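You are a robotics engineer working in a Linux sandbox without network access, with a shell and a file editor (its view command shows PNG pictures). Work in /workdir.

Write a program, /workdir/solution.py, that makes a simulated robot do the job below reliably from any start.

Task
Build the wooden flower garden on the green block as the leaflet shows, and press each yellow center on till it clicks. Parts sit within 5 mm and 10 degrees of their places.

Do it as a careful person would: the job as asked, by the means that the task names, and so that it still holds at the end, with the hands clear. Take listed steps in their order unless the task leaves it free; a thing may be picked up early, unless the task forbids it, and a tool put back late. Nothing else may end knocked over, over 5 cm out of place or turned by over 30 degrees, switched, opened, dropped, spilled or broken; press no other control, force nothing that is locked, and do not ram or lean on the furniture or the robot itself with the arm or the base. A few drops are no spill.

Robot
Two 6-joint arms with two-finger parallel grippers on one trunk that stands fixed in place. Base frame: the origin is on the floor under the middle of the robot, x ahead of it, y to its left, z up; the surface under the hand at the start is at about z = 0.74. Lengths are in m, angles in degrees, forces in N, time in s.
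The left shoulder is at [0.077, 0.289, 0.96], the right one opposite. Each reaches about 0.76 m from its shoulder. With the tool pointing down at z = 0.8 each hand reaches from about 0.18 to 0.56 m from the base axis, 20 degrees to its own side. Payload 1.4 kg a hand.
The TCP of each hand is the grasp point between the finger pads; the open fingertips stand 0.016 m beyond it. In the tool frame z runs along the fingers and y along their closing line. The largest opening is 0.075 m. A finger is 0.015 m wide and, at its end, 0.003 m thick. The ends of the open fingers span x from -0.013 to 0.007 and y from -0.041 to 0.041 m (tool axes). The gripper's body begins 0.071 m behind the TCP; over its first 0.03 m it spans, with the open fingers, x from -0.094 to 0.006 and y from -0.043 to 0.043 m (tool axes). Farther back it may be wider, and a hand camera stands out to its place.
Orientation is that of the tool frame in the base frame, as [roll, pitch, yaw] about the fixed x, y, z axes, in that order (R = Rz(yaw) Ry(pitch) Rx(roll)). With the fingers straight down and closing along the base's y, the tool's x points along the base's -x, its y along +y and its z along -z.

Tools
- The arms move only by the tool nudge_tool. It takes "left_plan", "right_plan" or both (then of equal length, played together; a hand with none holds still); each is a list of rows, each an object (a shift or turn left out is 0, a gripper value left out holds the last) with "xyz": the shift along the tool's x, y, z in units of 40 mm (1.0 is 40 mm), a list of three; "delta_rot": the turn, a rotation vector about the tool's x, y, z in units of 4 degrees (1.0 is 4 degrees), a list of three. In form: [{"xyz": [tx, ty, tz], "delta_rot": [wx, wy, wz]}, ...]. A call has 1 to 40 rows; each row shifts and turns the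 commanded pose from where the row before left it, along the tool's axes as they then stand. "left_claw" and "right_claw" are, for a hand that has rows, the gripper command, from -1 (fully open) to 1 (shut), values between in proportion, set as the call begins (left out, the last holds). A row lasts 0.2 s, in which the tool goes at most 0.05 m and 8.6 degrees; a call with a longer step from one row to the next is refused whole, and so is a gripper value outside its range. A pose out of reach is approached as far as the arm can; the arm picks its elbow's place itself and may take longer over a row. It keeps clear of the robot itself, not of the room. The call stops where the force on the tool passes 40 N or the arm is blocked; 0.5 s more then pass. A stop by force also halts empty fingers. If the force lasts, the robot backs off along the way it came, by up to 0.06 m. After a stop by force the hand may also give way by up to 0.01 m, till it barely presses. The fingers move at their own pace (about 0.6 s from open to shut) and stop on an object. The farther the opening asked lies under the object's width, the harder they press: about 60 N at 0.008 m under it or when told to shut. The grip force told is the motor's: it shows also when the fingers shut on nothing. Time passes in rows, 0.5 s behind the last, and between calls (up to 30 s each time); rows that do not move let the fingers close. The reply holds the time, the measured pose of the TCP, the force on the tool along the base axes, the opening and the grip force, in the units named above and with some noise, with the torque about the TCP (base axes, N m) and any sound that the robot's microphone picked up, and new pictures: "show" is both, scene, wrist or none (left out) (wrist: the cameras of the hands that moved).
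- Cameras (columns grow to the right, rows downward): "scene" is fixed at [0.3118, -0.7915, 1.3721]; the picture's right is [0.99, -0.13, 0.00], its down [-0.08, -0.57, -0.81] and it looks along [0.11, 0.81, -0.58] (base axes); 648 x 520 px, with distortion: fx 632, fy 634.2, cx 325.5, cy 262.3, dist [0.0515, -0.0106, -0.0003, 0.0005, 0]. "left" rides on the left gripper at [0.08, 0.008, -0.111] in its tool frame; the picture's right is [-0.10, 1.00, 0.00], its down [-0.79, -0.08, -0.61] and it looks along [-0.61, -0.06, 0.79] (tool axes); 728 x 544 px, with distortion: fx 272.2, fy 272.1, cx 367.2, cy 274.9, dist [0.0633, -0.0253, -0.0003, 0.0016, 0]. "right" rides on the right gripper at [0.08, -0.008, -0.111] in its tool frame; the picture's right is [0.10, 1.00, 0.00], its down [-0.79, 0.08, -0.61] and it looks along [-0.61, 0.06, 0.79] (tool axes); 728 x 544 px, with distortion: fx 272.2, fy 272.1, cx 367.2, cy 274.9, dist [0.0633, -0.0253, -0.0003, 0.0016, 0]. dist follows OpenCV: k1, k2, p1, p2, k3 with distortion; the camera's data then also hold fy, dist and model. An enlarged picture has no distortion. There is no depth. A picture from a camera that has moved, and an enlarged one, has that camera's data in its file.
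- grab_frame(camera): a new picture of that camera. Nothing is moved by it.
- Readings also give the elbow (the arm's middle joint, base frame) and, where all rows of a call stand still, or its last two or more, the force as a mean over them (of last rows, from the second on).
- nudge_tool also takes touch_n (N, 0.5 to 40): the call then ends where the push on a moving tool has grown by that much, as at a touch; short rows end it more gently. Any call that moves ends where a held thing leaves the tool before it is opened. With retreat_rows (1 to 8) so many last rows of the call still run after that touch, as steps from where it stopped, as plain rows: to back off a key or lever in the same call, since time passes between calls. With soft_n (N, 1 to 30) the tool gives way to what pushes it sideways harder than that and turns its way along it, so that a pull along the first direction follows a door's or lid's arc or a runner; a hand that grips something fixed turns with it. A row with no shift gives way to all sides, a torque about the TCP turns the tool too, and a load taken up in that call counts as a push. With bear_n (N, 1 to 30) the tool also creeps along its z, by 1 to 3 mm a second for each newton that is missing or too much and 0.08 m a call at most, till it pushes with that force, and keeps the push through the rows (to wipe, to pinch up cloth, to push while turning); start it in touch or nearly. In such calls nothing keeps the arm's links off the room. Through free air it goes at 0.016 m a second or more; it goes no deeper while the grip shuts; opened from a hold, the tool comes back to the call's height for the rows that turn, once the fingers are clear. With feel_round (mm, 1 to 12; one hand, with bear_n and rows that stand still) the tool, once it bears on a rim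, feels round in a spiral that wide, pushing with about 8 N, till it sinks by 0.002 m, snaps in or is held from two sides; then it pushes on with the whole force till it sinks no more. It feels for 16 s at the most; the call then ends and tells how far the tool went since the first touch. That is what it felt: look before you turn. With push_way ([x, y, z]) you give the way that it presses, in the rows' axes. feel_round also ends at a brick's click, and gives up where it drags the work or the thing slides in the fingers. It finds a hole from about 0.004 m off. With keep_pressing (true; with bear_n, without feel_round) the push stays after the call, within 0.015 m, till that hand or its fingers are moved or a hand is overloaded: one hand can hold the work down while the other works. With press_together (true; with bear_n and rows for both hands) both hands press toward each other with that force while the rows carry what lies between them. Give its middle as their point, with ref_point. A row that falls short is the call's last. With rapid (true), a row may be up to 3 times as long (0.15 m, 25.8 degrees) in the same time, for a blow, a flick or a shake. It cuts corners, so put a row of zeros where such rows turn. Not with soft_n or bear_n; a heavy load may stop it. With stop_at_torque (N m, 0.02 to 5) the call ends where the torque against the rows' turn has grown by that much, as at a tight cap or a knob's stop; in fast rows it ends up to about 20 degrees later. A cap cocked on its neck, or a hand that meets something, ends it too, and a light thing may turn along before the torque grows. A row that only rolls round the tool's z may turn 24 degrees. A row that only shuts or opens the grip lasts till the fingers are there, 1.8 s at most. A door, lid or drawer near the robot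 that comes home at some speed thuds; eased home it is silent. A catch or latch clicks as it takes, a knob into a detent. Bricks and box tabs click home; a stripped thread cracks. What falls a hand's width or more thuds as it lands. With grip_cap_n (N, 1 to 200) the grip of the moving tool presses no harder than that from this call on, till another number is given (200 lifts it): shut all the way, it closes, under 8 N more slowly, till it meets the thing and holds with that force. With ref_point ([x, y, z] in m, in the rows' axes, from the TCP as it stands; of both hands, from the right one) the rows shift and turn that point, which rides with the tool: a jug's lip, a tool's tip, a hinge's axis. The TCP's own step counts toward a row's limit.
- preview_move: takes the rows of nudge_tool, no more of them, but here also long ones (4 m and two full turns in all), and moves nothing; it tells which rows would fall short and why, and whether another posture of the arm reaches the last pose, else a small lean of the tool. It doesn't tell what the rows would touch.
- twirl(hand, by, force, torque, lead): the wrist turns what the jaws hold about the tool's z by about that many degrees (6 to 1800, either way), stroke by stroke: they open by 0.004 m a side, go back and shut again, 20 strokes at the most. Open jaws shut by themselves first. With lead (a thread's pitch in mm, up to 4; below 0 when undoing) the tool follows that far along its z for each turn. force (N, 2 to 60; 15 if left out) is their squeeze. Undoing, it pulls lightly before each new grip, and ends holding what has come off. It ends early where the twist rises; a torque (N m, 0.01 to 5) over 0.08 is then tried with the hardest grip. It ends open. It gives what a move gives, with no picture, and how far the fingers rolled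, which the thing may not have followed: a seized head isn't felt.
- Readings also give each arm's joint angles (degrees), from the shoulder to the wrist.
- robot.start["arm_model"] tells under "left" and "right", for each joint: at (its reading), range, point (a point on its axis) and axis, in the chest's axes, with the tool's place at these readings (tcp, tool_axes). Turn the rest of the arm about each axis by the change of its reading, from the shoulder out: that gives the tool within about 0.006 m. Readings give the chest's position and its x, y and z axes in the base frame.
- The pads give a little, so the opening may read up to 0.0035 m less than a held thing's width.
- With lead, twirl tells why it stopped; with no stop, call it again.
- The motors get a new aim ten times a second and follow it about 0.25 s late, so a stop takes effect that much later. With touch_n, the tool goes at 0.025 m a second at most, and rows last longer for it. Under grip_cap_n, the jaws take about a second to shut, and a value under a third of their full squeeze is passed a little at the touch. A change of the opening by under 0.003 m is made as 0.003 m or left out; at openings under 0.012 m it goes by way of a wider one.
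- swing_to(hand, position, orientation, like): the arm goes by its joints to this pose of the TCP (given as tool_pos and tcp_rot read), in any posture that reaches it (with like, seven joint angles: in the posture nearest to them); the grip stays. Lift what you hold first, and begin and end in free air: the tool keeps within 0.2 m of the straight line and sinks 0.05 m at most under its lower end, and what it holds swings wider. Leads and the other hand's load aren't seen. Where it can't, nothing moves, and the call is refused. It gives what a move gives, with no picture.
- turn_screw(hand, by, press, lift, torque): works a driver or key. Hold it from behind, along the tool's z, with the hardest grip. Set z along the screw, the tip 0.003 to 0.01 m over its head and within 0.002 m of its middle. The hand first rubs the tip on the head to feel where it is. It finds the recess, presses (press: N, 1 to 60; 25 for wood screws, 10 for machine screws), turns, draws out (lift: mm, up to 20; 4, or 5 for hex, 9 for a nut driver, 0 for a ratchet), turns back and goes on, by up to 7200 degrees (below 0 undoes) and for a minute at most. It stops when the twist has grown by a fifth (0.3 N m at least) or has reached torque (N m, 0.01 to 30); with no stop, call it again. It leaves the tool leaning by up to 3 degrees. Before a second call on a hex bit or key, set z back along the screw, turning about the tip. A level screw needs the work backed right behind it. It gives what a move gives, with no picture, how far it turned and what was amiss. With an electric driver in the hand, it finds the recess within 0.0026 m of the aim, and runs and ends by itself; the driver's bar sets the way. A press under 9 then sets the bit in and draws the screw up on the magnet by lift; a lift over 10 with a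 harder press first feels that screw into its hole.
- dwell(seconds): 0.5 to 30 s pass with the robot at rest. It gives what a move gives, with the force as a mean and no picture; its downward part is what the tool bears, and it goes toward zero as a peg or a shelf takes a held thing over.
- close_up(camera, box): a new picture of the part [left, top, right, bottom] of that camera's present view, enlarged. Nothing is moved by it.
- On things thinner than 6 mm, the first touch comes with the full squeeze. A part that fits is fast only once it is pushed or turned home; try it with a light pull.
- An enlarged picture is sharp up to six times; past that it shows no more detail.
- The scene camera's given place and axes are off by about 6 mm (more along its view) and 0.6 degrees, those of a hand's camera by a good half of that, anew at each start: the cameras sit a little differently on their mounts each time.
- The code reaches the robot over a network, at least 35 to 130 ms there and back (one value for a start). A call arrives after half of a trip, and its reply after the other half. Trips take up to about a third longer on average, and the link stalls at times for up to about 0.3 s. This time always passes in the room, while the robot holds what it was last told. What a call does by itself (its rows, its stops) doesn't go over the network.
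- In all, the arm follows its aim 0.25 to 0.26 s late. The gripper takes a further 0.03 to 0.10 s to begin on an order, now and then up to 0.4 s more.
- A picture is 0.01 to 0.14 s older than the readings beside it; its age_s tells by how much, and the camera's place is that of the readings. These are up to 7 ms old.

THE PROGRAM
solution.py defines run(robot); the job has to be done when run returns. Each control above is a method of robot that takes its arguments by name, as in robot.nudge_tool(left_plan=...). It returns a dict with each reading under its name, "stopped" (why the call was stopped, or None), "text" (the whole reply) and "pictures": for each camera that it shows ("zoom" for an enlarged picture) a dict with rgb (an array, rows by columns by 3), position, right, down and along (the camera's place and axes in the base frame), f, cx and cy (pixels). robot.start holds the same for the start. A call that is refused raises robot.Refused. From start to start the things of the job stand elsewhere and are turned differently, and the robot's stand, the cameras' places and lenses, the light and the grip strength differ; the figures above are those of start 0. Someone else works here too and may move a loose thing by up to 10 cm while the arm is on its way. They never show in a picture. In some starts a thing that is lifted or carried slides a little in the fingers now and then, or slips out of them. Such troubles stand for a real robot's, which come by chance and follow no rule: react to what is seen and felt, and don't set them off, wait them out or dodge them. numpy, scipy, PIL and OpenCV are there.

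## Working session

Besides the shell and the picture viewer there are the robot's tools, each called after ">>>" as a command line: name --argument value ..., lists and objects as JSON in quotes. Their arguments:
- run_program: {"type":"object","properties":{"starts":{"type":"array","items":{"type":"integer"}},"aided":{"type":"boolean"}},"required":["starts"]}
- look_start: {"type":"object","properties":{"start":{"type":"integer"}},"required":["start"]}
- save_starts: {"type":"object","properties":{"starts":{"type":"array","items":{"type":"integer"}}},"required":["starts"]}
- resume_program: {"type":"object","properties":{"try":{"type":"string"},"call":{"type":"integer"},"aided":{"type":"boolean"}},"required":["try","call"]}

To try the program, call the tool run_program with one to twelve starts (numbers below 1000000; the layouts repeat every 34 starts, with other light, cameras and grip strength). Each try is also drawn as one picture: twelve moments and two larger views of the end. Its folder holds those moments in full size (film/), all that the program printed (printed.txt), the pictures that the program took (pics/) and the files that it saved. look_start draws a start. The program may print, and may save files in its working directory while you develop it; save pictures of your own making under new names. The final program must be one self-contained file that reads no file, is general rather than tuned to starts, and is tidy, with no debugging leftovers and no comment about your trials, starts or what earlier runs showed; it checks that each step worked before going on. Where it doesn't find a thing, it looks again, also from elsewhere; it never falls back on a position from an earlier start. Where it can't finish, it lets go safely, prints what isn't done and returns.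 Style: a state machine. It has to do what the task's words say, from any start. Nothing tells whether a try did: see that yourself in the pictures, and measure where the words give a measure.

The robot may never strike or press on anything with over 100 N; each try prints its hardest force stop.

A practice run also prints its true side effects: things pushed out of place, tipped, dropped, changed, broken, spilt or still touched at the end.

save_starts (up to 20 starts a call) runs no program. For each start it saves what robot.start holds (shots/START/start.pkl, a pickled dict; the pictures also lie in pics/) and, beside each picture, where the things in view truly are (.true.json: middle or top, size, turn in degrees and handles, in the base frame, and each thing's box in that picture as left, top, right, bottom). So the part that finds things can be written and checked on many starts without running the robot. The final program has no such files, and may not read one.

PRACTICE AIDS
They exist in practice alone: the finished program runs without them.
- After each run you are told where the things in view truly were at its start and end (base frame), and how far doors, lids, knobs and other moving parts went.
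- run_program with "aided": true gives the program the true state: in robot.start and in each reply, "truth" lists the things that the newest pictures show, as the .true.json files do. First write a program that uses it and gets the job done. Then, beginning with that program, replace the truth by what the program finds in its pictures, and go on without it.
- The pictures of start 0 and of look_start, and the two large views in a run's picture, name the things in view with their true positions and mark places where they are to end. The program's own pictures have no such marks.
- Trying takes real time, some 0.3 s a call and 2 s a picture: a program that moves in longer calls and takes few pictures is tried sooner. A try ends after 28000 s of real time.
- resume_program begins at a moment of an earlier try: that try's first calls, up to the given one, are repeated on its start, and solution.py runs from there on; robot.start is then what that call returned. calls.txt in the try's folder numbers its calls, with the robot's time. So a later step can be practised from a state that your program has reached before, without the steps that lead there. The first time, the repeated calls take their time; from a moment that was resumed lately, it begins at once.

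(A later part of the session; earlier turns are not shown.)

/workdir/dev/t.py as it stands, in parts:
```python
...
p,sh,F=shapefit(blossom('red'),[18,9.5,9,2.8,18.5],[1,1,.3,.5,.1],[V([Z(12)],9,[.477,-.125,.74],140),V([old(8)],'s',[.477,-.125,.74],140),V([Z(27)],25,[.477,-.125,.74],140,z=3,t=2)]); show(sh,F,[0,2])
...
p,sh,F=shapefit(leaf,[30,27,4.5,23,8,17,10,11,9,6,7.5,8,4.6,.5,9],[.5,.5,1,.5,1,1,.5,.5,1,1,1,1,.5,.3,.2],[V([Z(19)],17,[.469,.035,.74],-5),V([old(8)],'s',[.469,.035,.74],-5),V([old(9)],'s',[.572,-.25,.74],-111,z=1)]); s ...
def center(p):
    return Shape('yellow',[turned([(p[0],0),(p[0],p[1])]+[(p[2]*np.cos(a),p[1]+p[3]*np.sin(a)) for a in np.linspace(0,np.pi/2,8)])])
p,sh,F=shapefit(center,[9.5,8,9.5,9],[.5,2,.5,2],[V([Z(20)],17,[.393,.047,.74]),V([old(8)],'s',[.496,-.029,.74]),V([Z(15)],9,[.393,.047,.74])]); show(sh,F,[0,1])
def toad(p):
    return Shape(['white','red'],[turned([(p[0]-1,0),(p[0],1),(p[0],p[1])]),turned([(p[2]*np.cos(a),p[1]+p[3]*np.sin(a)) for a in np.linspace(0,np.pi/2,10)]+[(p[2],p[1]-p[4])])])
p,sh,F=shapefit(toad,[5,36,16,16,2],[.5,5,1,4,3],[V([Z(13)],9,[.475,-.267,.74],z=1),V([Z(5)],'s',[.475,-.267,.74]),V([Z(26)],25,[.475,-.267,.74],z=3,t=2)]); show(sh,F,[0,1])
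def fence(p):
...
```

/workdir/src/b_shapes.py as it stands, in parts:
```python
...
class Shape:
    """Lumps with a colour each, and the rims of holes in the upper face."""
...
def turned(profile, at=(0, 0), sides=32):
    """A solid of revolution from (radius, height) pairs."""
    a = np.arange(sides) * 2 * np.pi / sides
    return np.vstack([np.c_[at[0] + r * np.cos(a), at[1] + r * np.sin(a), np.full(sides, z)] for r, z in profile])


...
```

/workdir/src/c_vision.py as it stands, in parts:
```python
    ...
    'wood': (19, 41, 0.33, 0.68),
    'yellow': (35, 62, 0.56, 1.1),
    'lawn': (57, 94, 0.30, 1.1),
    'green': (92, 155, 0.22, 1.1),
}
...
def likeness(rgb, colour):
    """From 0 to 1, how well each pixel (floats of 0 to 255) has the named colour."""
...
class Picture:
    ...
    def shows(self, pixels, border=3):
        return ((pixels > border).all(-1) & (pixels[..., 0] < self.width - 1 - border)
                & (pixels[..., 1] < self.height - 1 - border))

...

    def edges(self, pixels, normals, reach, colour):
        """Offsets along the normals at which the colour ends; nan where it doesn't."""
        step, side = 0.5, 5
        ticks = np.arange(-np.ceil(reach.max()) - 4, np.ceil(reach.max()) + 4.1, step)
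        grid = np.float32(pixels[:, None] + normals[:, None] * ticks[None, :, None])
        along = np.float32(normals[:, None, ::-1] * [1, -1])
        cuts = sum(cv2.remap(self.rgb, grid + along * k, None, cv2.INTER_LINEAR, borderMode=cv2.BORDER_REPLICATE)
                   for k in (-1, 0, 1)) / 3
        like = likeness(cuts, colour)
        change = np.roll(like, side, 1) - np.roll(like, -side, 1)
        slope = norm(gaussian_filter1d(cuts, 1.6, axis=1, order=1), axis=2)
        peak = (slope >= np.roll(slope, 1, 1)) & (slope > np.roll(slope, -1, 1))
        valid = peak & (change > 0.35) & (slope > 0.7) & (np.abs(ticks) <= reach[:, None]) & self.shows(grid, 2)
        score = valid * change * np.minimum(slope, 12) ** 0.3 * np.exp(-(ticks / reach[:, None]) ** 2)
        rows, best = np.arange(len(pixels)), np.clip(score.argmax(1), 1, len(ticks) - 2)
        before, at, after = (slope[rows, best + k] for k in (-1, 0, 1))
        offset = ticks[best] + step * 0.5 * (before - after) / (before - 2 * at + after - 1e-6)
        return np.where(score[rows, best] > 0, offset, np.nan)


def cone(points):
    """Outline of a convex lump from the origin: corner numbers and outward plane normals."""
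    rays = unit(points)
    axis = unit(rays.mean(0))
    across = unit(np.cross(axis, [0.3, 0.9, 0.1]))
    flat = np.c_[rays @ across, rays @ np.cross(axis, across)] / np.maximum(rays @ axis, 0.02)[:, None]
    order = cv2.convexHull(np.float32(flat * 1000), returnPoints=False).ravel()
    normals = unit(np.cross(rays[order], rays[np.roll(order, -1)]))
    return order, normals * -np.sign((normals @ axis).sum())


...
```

View /workdir/dev/t1.png

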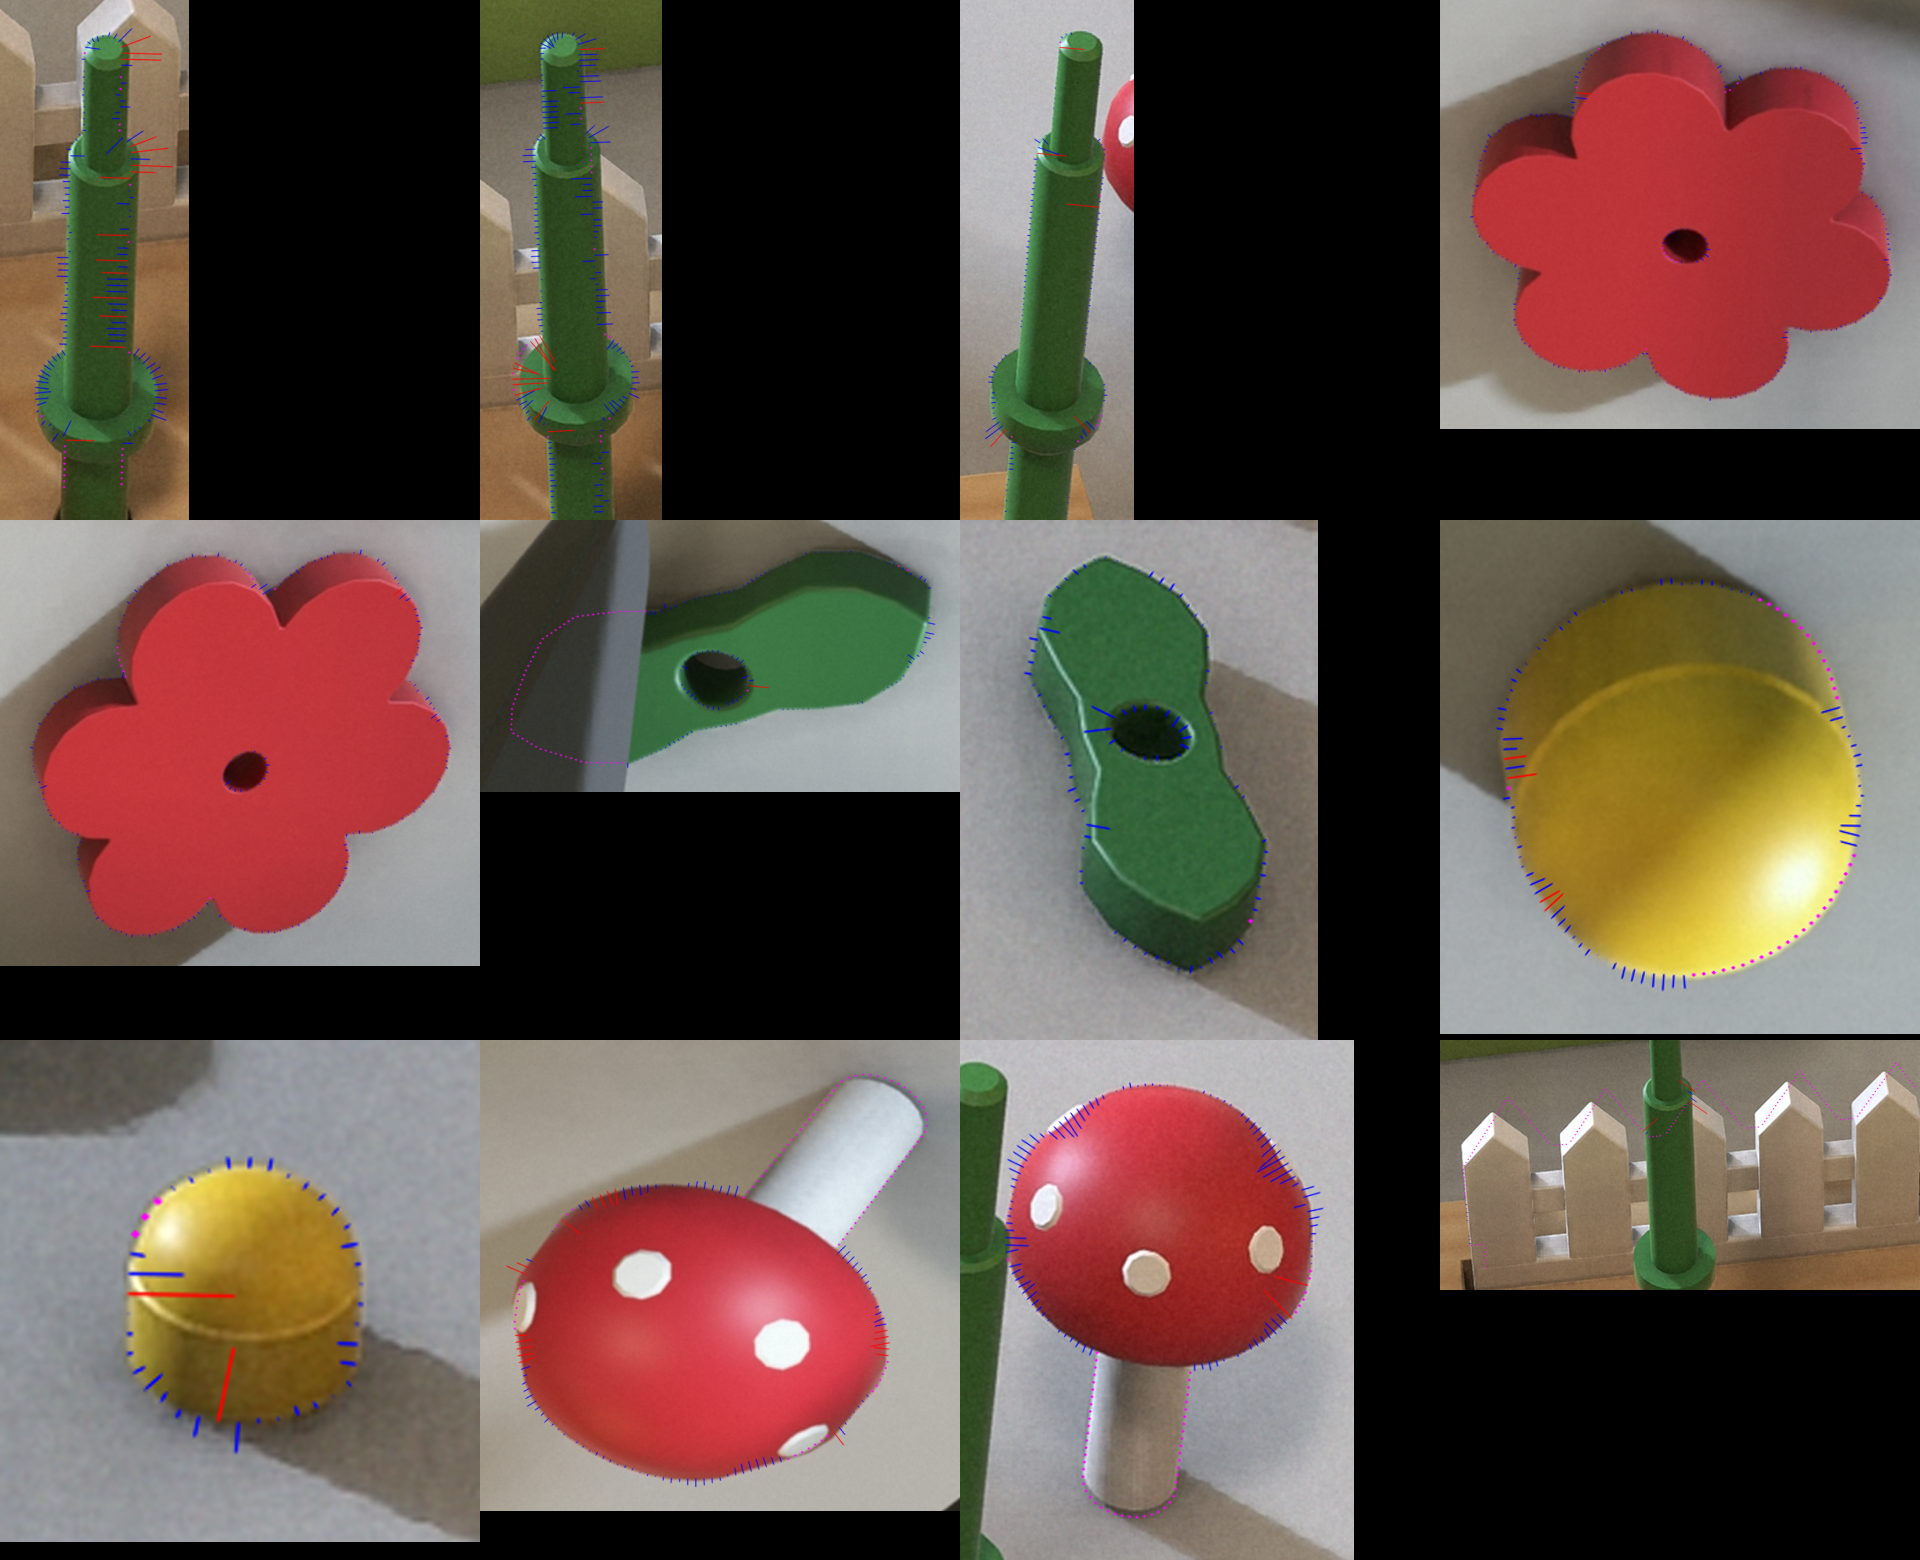

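```bash
cd /workdir; rm -f dev/t1.png; python3 - <<'E'
import re
s=open('src/c_vision.py').read()
a=s.index('    def edges(self'); b=s.index('def cone(points)')
s=s[:a]+'''    def edges(self, pixels, normals, reach, colour):
        """Offsets along the normals at which the colour ends; nan where it doesn't."""
        step, depth = 0.5, int(min(7 + self.f / 150, 18))
        end = np.ceil(reach.max() + depth * step + 1)
        ticks = np.arange(-end, end + 0.1, step)
        grid = np.float32(pixels[:, None] + normals[:, None] * ticks[None, :, None])
        along = np.float32(normals[:, None, ::-1] * [1, -1])
        cuts = sum(cv2.remap(self.rgb, grid + along * k, None, cv2.INTER_LINEAR, borderMode=cv2.BORDER_REPLICATE)
                   for k in (-1, 0, 1)) / 3
        like = likeness(cuts, colour)
        inside = np.max([np.roll(like, k, 1) for k in range(3, depth + 1)], 0)
        outside = np.mean([np.roll(like, -k, 1) for k in range(4, 8)], 0)
        change = inside - outside * (0.5 if colour == 'white' else 1)
        slope = norm(gaussian_filter1d(cuts, 1.6, axis=1, order=1), axis=2)
        peak = (slope >= np.roll(slope, 1, 1)) & (slope > np.roll(slope, -1, 1))
        valid = peak & (change > 0.3) & (slope > 1.0) & (np.abs(ticks) <= reach[:, None]) & self.shows(grid, 2)
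        score = valid * change * slope * np.exp(-(ticks / reach[:, None]) ** 2)
        rows, best = np.arange(len(pixels)), np.clip(score.argmax(1), 1, len(ticks) - 2)
        before, at, after = (slope[rows, best + k] for k in (-1, 0, 1))
        offset = ticks[best] + step * 0.5 * (before - after) / (before - 2 * at + after - 1e-6)
        strongest = (slope * (np.abs(ticks - ticks[best, None]) < depth * step * 0.7)).max(1)
        return np.where((score[rows, best] > 0) & (at > 0.6 * strongest), offset, np.nan)


'''+s[b:]
s=s.replace("    'yellow': (35, 62, 0.56, 1.1),\n","    'yellow': (35, 62, 0.56, 1.1),\n    'shiny yellow': (34, 64, 0.42, 1.1),\n")
open('src/c_vision.py','w').write(s)
s=open('dev/t.py').read()
s=s.replace("""    return Shape('yellow',[turned([(p[0],0),(p[0],p[1])]+[(p[2]*np.cos(a),p[1]+p[3]*np.sin(a)) for a in np.linspace(0,np.pi/2,8)])])""","""    return Shape('shiny yellow',[turned([(p[0]-.3,0),(p[0],.3),(p[0],p[1])]+[(p[2+k]*np.cos(a),8+p[2+k]*np.sin(a)) for k,a in enumerate(np.arange(1,7)*np.pi/12)])])""")
s=s.replace("[9.5,8,9.5,9],[.5,2,.5,2]","[9.5,8]+[9.2]*6,[.5,1]+[.5]*6")
s=s.replace("""turned([(p[2]*np.cos(a),p[1]+p[3]*np.sin(a)) for a in np.linspace(0,np.pi/2,10)]+[(p[2],p[1]-p[4])])""","""turned([(p[3+k]*np.cos(a),36+p[3+k]*np.sin(a)) for k,a in enumerate(np.arange(0,7)*np.pi/12)]+[(p[2],p[1])])""")
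s=s.replace("[5,36,16,16,2],[.5,5,1,4,3]","[5,34,15]+[16]*7,[.5,3,2]+[1]*7")
open('dev/t.py','w').write(s)
E
python3 dev/t.py
```

```text
params [  2.47   1.21  18.02   3.92   0.80  60.25   3.94   6.91] 
   +-  [ 0.11  1.26  2.06  0.08  1.48  1.55  1.12  0.18] support [ 0.87]
[ 348.84 -348.43  745.99   -0.00   -0.04   -0.01]
params [  2.40   1.11  18.37   3.90   0.81  60.70   0.22   7.03] 
   +-  [ 0.11  1.25  2.04  0.05  1.48  1.47  0.78  0.15] support [ 0.87]
[ 300.08 -337.24  745.99    0.01   -0.08    0.04]
params [  2.50   1.19  18.24   3.96   0.81  60.32   4.32   6.92] 
   +-  [ 0.09  1.22  1.97  0.04  1.48  1.42  0.63  0.12] support [ 0.94]
[ 397.89 -359.34  745.99   -0.02   -0.08    0.09]
params [ 18.05   9.47   8.85   2.85  18.50] 
   +-  [ 0.06  0.05  0.12  0.05  0.30] support [ 0.98  1.00  0.98]
params [ 29.87  27.35   4.13  22.90   7.93  16.99   9.90  10.92   8.88   6.02   7.35   7.87   4.56   0.29   8.55] 
   +-  [ 0.14  0.52  0.67  0.50  0.29  0.37  0.14  0.98  0.26  0.47  0.15  0.15  0.06  0.19  0.23] support [ 0.67  0.96  0.96]
params [ 9.55  8.79  9.46  9.74  9.39  9.47  9.20  9.20] 
   +-  [ 0.04  0.46  0.10  0.06  0.14  0.58  1.50  1.50] support [ 0.96  0.95  0.92]
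params [  4.79  34.18  15.05  16.00  16.34  16.53  17.01  17.50  16.00  16.00] 
   +-  [ 0.04  0.34  0.22  0.06  0.08  0.12  0.11  0.15  3.00  3.00] support [ 0.83  0.99  0.76]
params [  6.01   2.60  52.34  24.18  42.14  43.75  60.24  18.02   1.38] 
   +-  [ 0.05  0.37  1.11  1.17  2.99  2.96  1.09  0.04  2.29] support [ 0.77]
```

View /workdir/dev/t1.png

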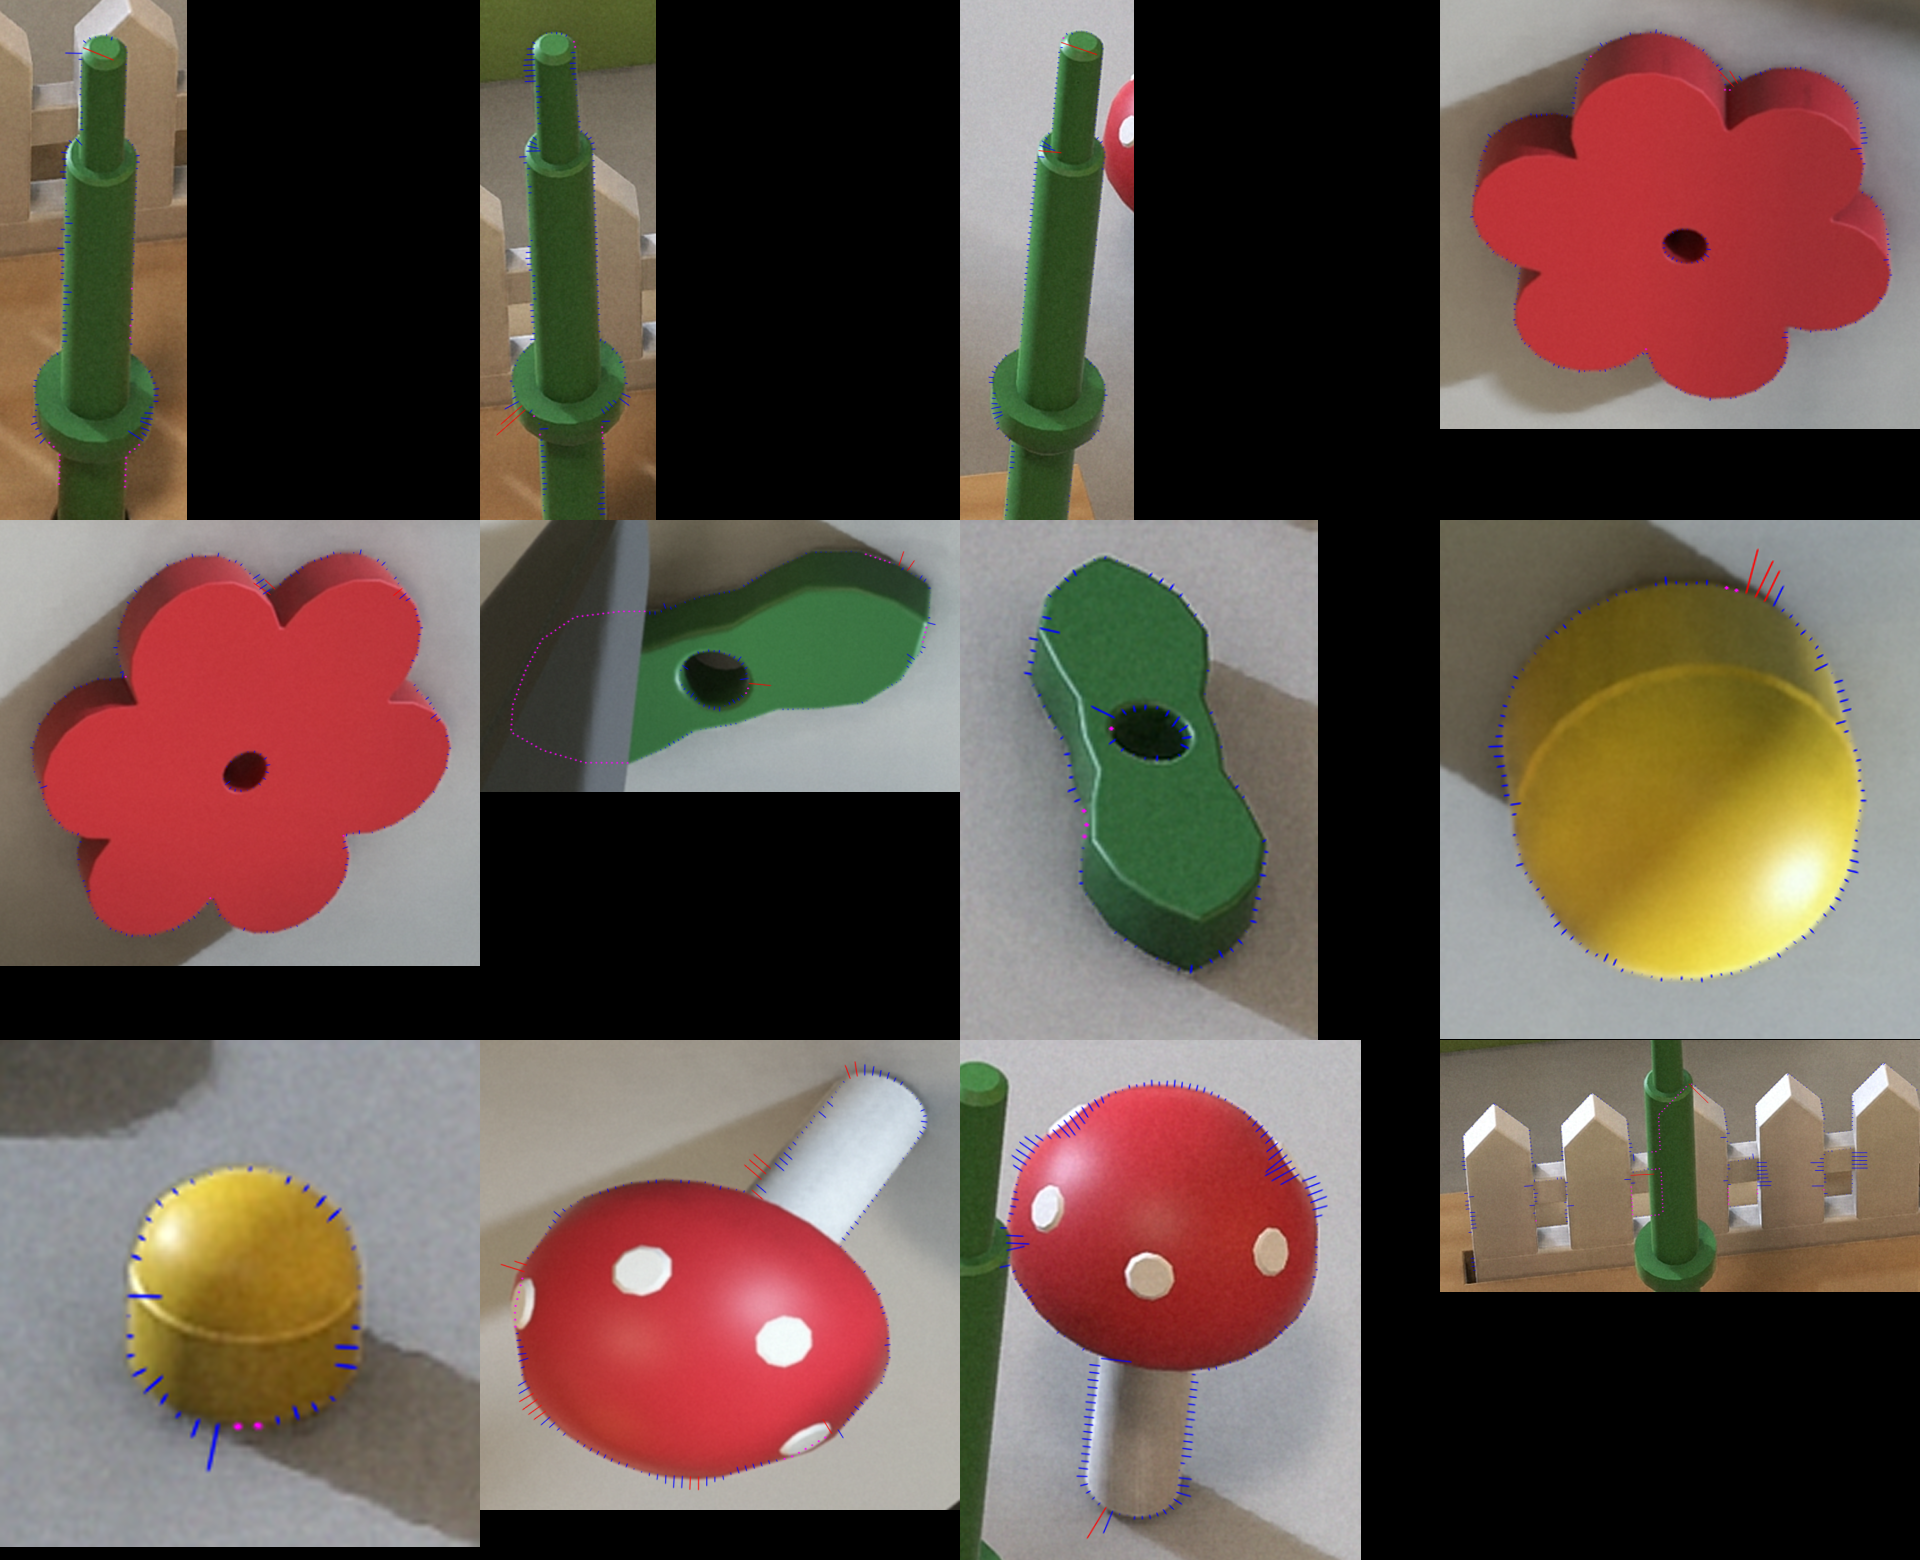

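```bash
cd /workdir; ls -la . src dev runs; cat src/a_geometry.py src/b_shapes.py
```

```text
.:
total 44
drwxr-xr-x  8 agent agent 4096 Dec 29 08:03 .
drwxr-xr-x 22 root  root  4096 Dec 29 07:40 ..
drwxr-xr-x  3 agent agent 4096 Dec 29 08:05 dev
drwxr-xr-x  2 agent agent 4096 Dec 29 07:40 pics
drwxr-xr-x  6 agent agent 4096 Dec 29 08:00 runs
drwxr-xr-x 36 agent agent 4096 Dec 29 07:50 shots
-rw-r--r--  1 agent agent 5229 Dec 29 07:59 solution.py
drwxr-xr-x  2 agent agent 4096 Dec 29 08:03 src
drwxr-xr-x  3 agent agent 4096 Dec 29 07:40 start0

dev:
total 21376
drwxr-xr-x 3 agent agent    4096 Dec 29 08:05 .
drwxr-xr-x 8 agent agent    4096 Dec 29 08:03 ..
drwxr-xr-x 2 agent agent    4096 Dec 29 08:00 __pycache__
-rw-r--r-- 1 agent agent     934 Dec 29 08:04 cams6.pkl
-rw-r--r-- 1 agent agent    1367 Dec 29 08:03 devlib.py
-rw-r--r-- 1 agent agent    1147 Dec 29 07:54 e1.py
-rw-r--r-- 1 agent agent    1935 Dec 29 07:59 e2.py
-rw-r--r-- 1 agent agent    1616 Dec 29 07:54 exp_base.py
-rw-r--r-- 1 agent agent    1678 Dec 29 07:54 kin.py
-rw-r--r-- 1 agent agent    1999 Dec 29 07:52 lay.py
-rw-r--r-- 1 agent agent 4702179 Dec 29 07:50 m0.png
-rw-r--r-- 1 agent agent 4531228 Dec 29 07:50 m18.png
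-rw-r--r-- 1 agent agent 3510651 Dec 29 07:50 m27.png
-rw-r--r-- 1 agent agent 4619891 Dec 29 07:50 m9.png
-rw-r--r-- 1 agent agent    1180 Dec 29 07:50 mont.py
-rw-r--r-- 1 agent agent    2205 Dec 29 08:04 shapefit.py
-rw-r--r-- 1 agent agent    3371 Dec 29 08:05 t.py
-rw-r--r-- 1 agent agent 2395351 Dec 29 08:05 t1.png
-rw-r--r-- 1 agent agent 2056799 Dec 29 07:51 t2.png
-rw-r--r-- 1 agent agent     850 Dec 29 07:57 tile.py
-rw-r--r-- 1 agent agent    2056 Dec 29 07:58 vis0.py

runs:
total 24
drwxr-xr-x 6 agent agent 4096 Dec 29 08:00 .
drwxr-xr-x 8 agent agent 4096 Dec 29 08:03 ..
drwxr-xr-x 3 agent agent 4096 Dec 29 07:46 002_start1
drwxr-xr-x 4 agent agent 4096 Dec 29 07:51 004_start2
drwxr-xr-x 4 agent agent 4096 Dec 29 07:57 005_start2
drwxr-xr-x 4 agent agent 4096 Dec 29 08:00 006_start2

src:
total 32
drwxr-xr-x 2 agent agent  4096 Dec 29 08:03 .
drwxr-xr-x 8 agent agent  4096 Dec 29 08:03 ..
-rw-r--r-- 1 agent agent  4531 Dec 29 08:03 a_geometry.py
-rw-r--r-- 1 agent agent  1228 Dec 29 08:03 b_shapes.py
-rw-r--r-- 1 agent agent 11518 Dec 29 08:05 c_vision.py
"""Builds the wooden flower garden on the green block, as its leaflet shows.

A state machine takes the parts in the leaflet's order.  Every part is found,
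gripped, lined up and checked by fitting its known outline to the pictures of
the hand cameras.  The green block doubles as the target that calibrates the
arms.  Lengths are in m and angles in radians; 4 x 4 matrices are poses.
"""
import itertools

import cv2
import numpy as np
from scipy.ndimage import gaussian_filter1d
from scipy.optimize import least_squares
from scipy.spatial.transform import Rotation

MM = 0.001
DEG = np.pi / 180
TABLE = 0.74
UP = np.array([0.0, 0.0, 1.0])
inv = np.linalg.inv
norm = np.linalg.norm


# --------------------------------------------------------------------------
# Poses and the arms' kinematics
# --------------------------------------------------------------------------

def rot_x(a):
    c, s = np.cos(a), np.sin(a)
    return np.array([[1, 0, 0], [0, c, -s], [0, s, c]])


def rot_y(a):
    c, s = np.cos(a), np.sin(a)
    return np.array([[c, 0, s], [0, 1, 0], [-s, 0, c]])


def rot_z(a):
    c, s = np.cos(a), np.sin(a)
    return np.array([[c, -s, 0], [s, c, 0], [0, 0, 1]])


def pose(place=(0, 0, 0), turn=None):
    T = np.eye(4)
    T[:3, 3] = place
    if turn is not None:
        T[:3, :3] = turn
    return T


def twist_pose(x):
    """The pose of a shift x[:3] and a rotation vector x[3:]."""
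    return pose(x[:3], cv2.Rodrigues(np.array(x[3:6], float))[0])


def pose_twist(T):
    return np.r_[T[:3, 3], Rotation.from_matrix(T[:3, :3]).as_rotvec()]


def apply(T, points):
    return np.asarray(points, float) @ T[:3, :3].T + T[:3, 3]


def shifted(T, shift):
    return pose(T[:3, 3] + shift, T[:3, :3])


def yaw_of(T):
    return np.arctan2(T[1, 0], T[0, 0])


def tilt_of(T):
    return np.arccos(np.clip(T[2, 2], -1, 1))


def wrap(a, period=2 * np.pi):
    return (a + period / 2) % period - period / 2


def unit(v):
    return v / (norm(v, axis=-1, keepdims=True) + 1e-12)


def spread(shift, turn):
    """Covariance of a pose from its sigmas in mm and degrees, along its own axes."""
    return np.diag(np.r_[np.ones(3) * shift * MM, np.ones(3) * turn * DEG] ** 2)


def carry_over(cov, T):
    """What a frame's covariance means for a second frame, at T within it."""
    R, p = T[:3, :3], T[:3, 3]
    A = np.zeros((6, 6))
    A[:3, :3] = A[3:, 3:] = R.T
    A[:3, 3:] = R.T @ np.cross(np.eye(3), p).T
    return A @ cov @ A.T


def tool_turn(heading, lean):
    """Fingers down with the camera facing the heading, then leaned that way."""
    return rot_z(heading) @ rot_y(-lean) @ np.diag([-1.0, 1.0, -1.0])


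HEEL, UPPER_ARM, FOREARM, ELBOW_BEND = 0.02, 0.264, 0.25224, 13.76 * DEG
WRIST, HAND, HAND_OFFSET = 0.0739, 0.1664, 0.044
JOINT_LOW = np.array([-148, -88, 2, -88, 2, -118]) * DEG
JOINT_HIGH = np.array([173, 118, 175, 88, 178, 118]) * DEG


def shoulder(side):
    """Side is 1 for the right arm and -1 for the left."""
    return np.array([0.06, -0.3 * side, 0.96])


def arm_chain(q, side):
    """Places of shoulder, elbow, wrist and hand root, and the tool's pose."""
    swing = rot_z(side * q[0])
    angles = np.cumsum(q[1:4]) - [0, ELBOW_BEND, 0]
    lengths = np.array([UPPER_ARM, FOREARM, WRIST])
    out = np.cumsum(np.r_[HEEL, lengths * np.sin(angles)])
    high = np.cumsum(np.r_[0, lengths * np.cos(angles)])
    joints = shoulder(side) + np.outer(out, swing[:, 0]) + np.outer(high, UP)
    R = swing @ rot_y(angles[2]) @ rot_x(side * (q[4] - np.pi / 2)) @ rot_z(side * q[5])
    return joints, pose(joints[3] + R @ [HAND_OFFSET, 0, HAND], R)


def forward(q, side):
    return arm_chain(q, side)[1]


def inverse(T, side):
    """Joint angles for a tool pose with the elbow up, or None out of reach."""
    R = T[:3, :3]
    root = T[:3, 3] - R @ [HAND_OFFSET, 0, HAND] - shoulder(side)
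    swing = np.arctan2(root[1], root[0])
    M = rot_z(-swing) @ R
    pitch = np.arctan2(M[0, 2], M[2, 2]) % (2 * np.pi)
    out = np.hypot(root[0], root[1]) - HEEL - WRIST * np.sin(pitch)
    high = root[2] - WRIST * np.cos(pitch)
    k = (out ** 2 + high ** 2 - UPPER_ARM ** 2 - FOREARM ** 2) / (2 * UPPER_ARM * FOREARM)
    if abs(k) > 1:
        return None
    bend = np.arccos(k)
    lift = np.arctan2(out, high) - np.arctan2(FOREARM * np.sin(bend), UPPER_ARM + FOREARM * np.cos(bend))
    return np.array([side * swing, lift, bend + ELBOW_BEND, pitch - lift - bend - ELBOW_BEND,
                     np.pi / 2 - side * np.arcsin(M[1, 2]), side * np.arctan2(M[1, 0], M[1, 1])])


# --------------------------------------------------------------------------
# Shapes of the parts and of the hand, as unions of convex lumps (given in mm)
# --------------------------------------------------------------------------

class Shape:
    """Lumps with a colour each, and the rims of holes in the upper face."""

    def __init__(self, colours, lumps, rims=()):
        pieces = [np.asarray(piece, float) * MM for piece in (*lumps, *rims)]
        self.points = np.vstack(pieces)
        numbers = np.split(np.arange(len(self.points)), np.cumsum([len(piece) for piece in pieces])[:-1])
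        self.lumps, self.rims = numbers[:len(lumps)], numbers[len(lumps):]
        self.colours = [colours] * len(lumps) if isinstance(colours, str) else colours


def turned(profile, at=(0, 0), sides=32):
    """A solid of revolution from (radius, height) pairs."""
    a = np.arange(sides) * 2 * np.pi / sides
    return np.vstack([np.c_[at[0] + r * np.cos(a), at[1] + r * np.sin(a), np.full(sides, z)] for r, z in profile])


def prism(corners, low, high):
    return np.array([(x, y, z) for z in (low, high) for x, y in corners], float)


def box(xs, ys, zs):
    return np.array(list(itertools.product(xs, ys, zs)), float)
```

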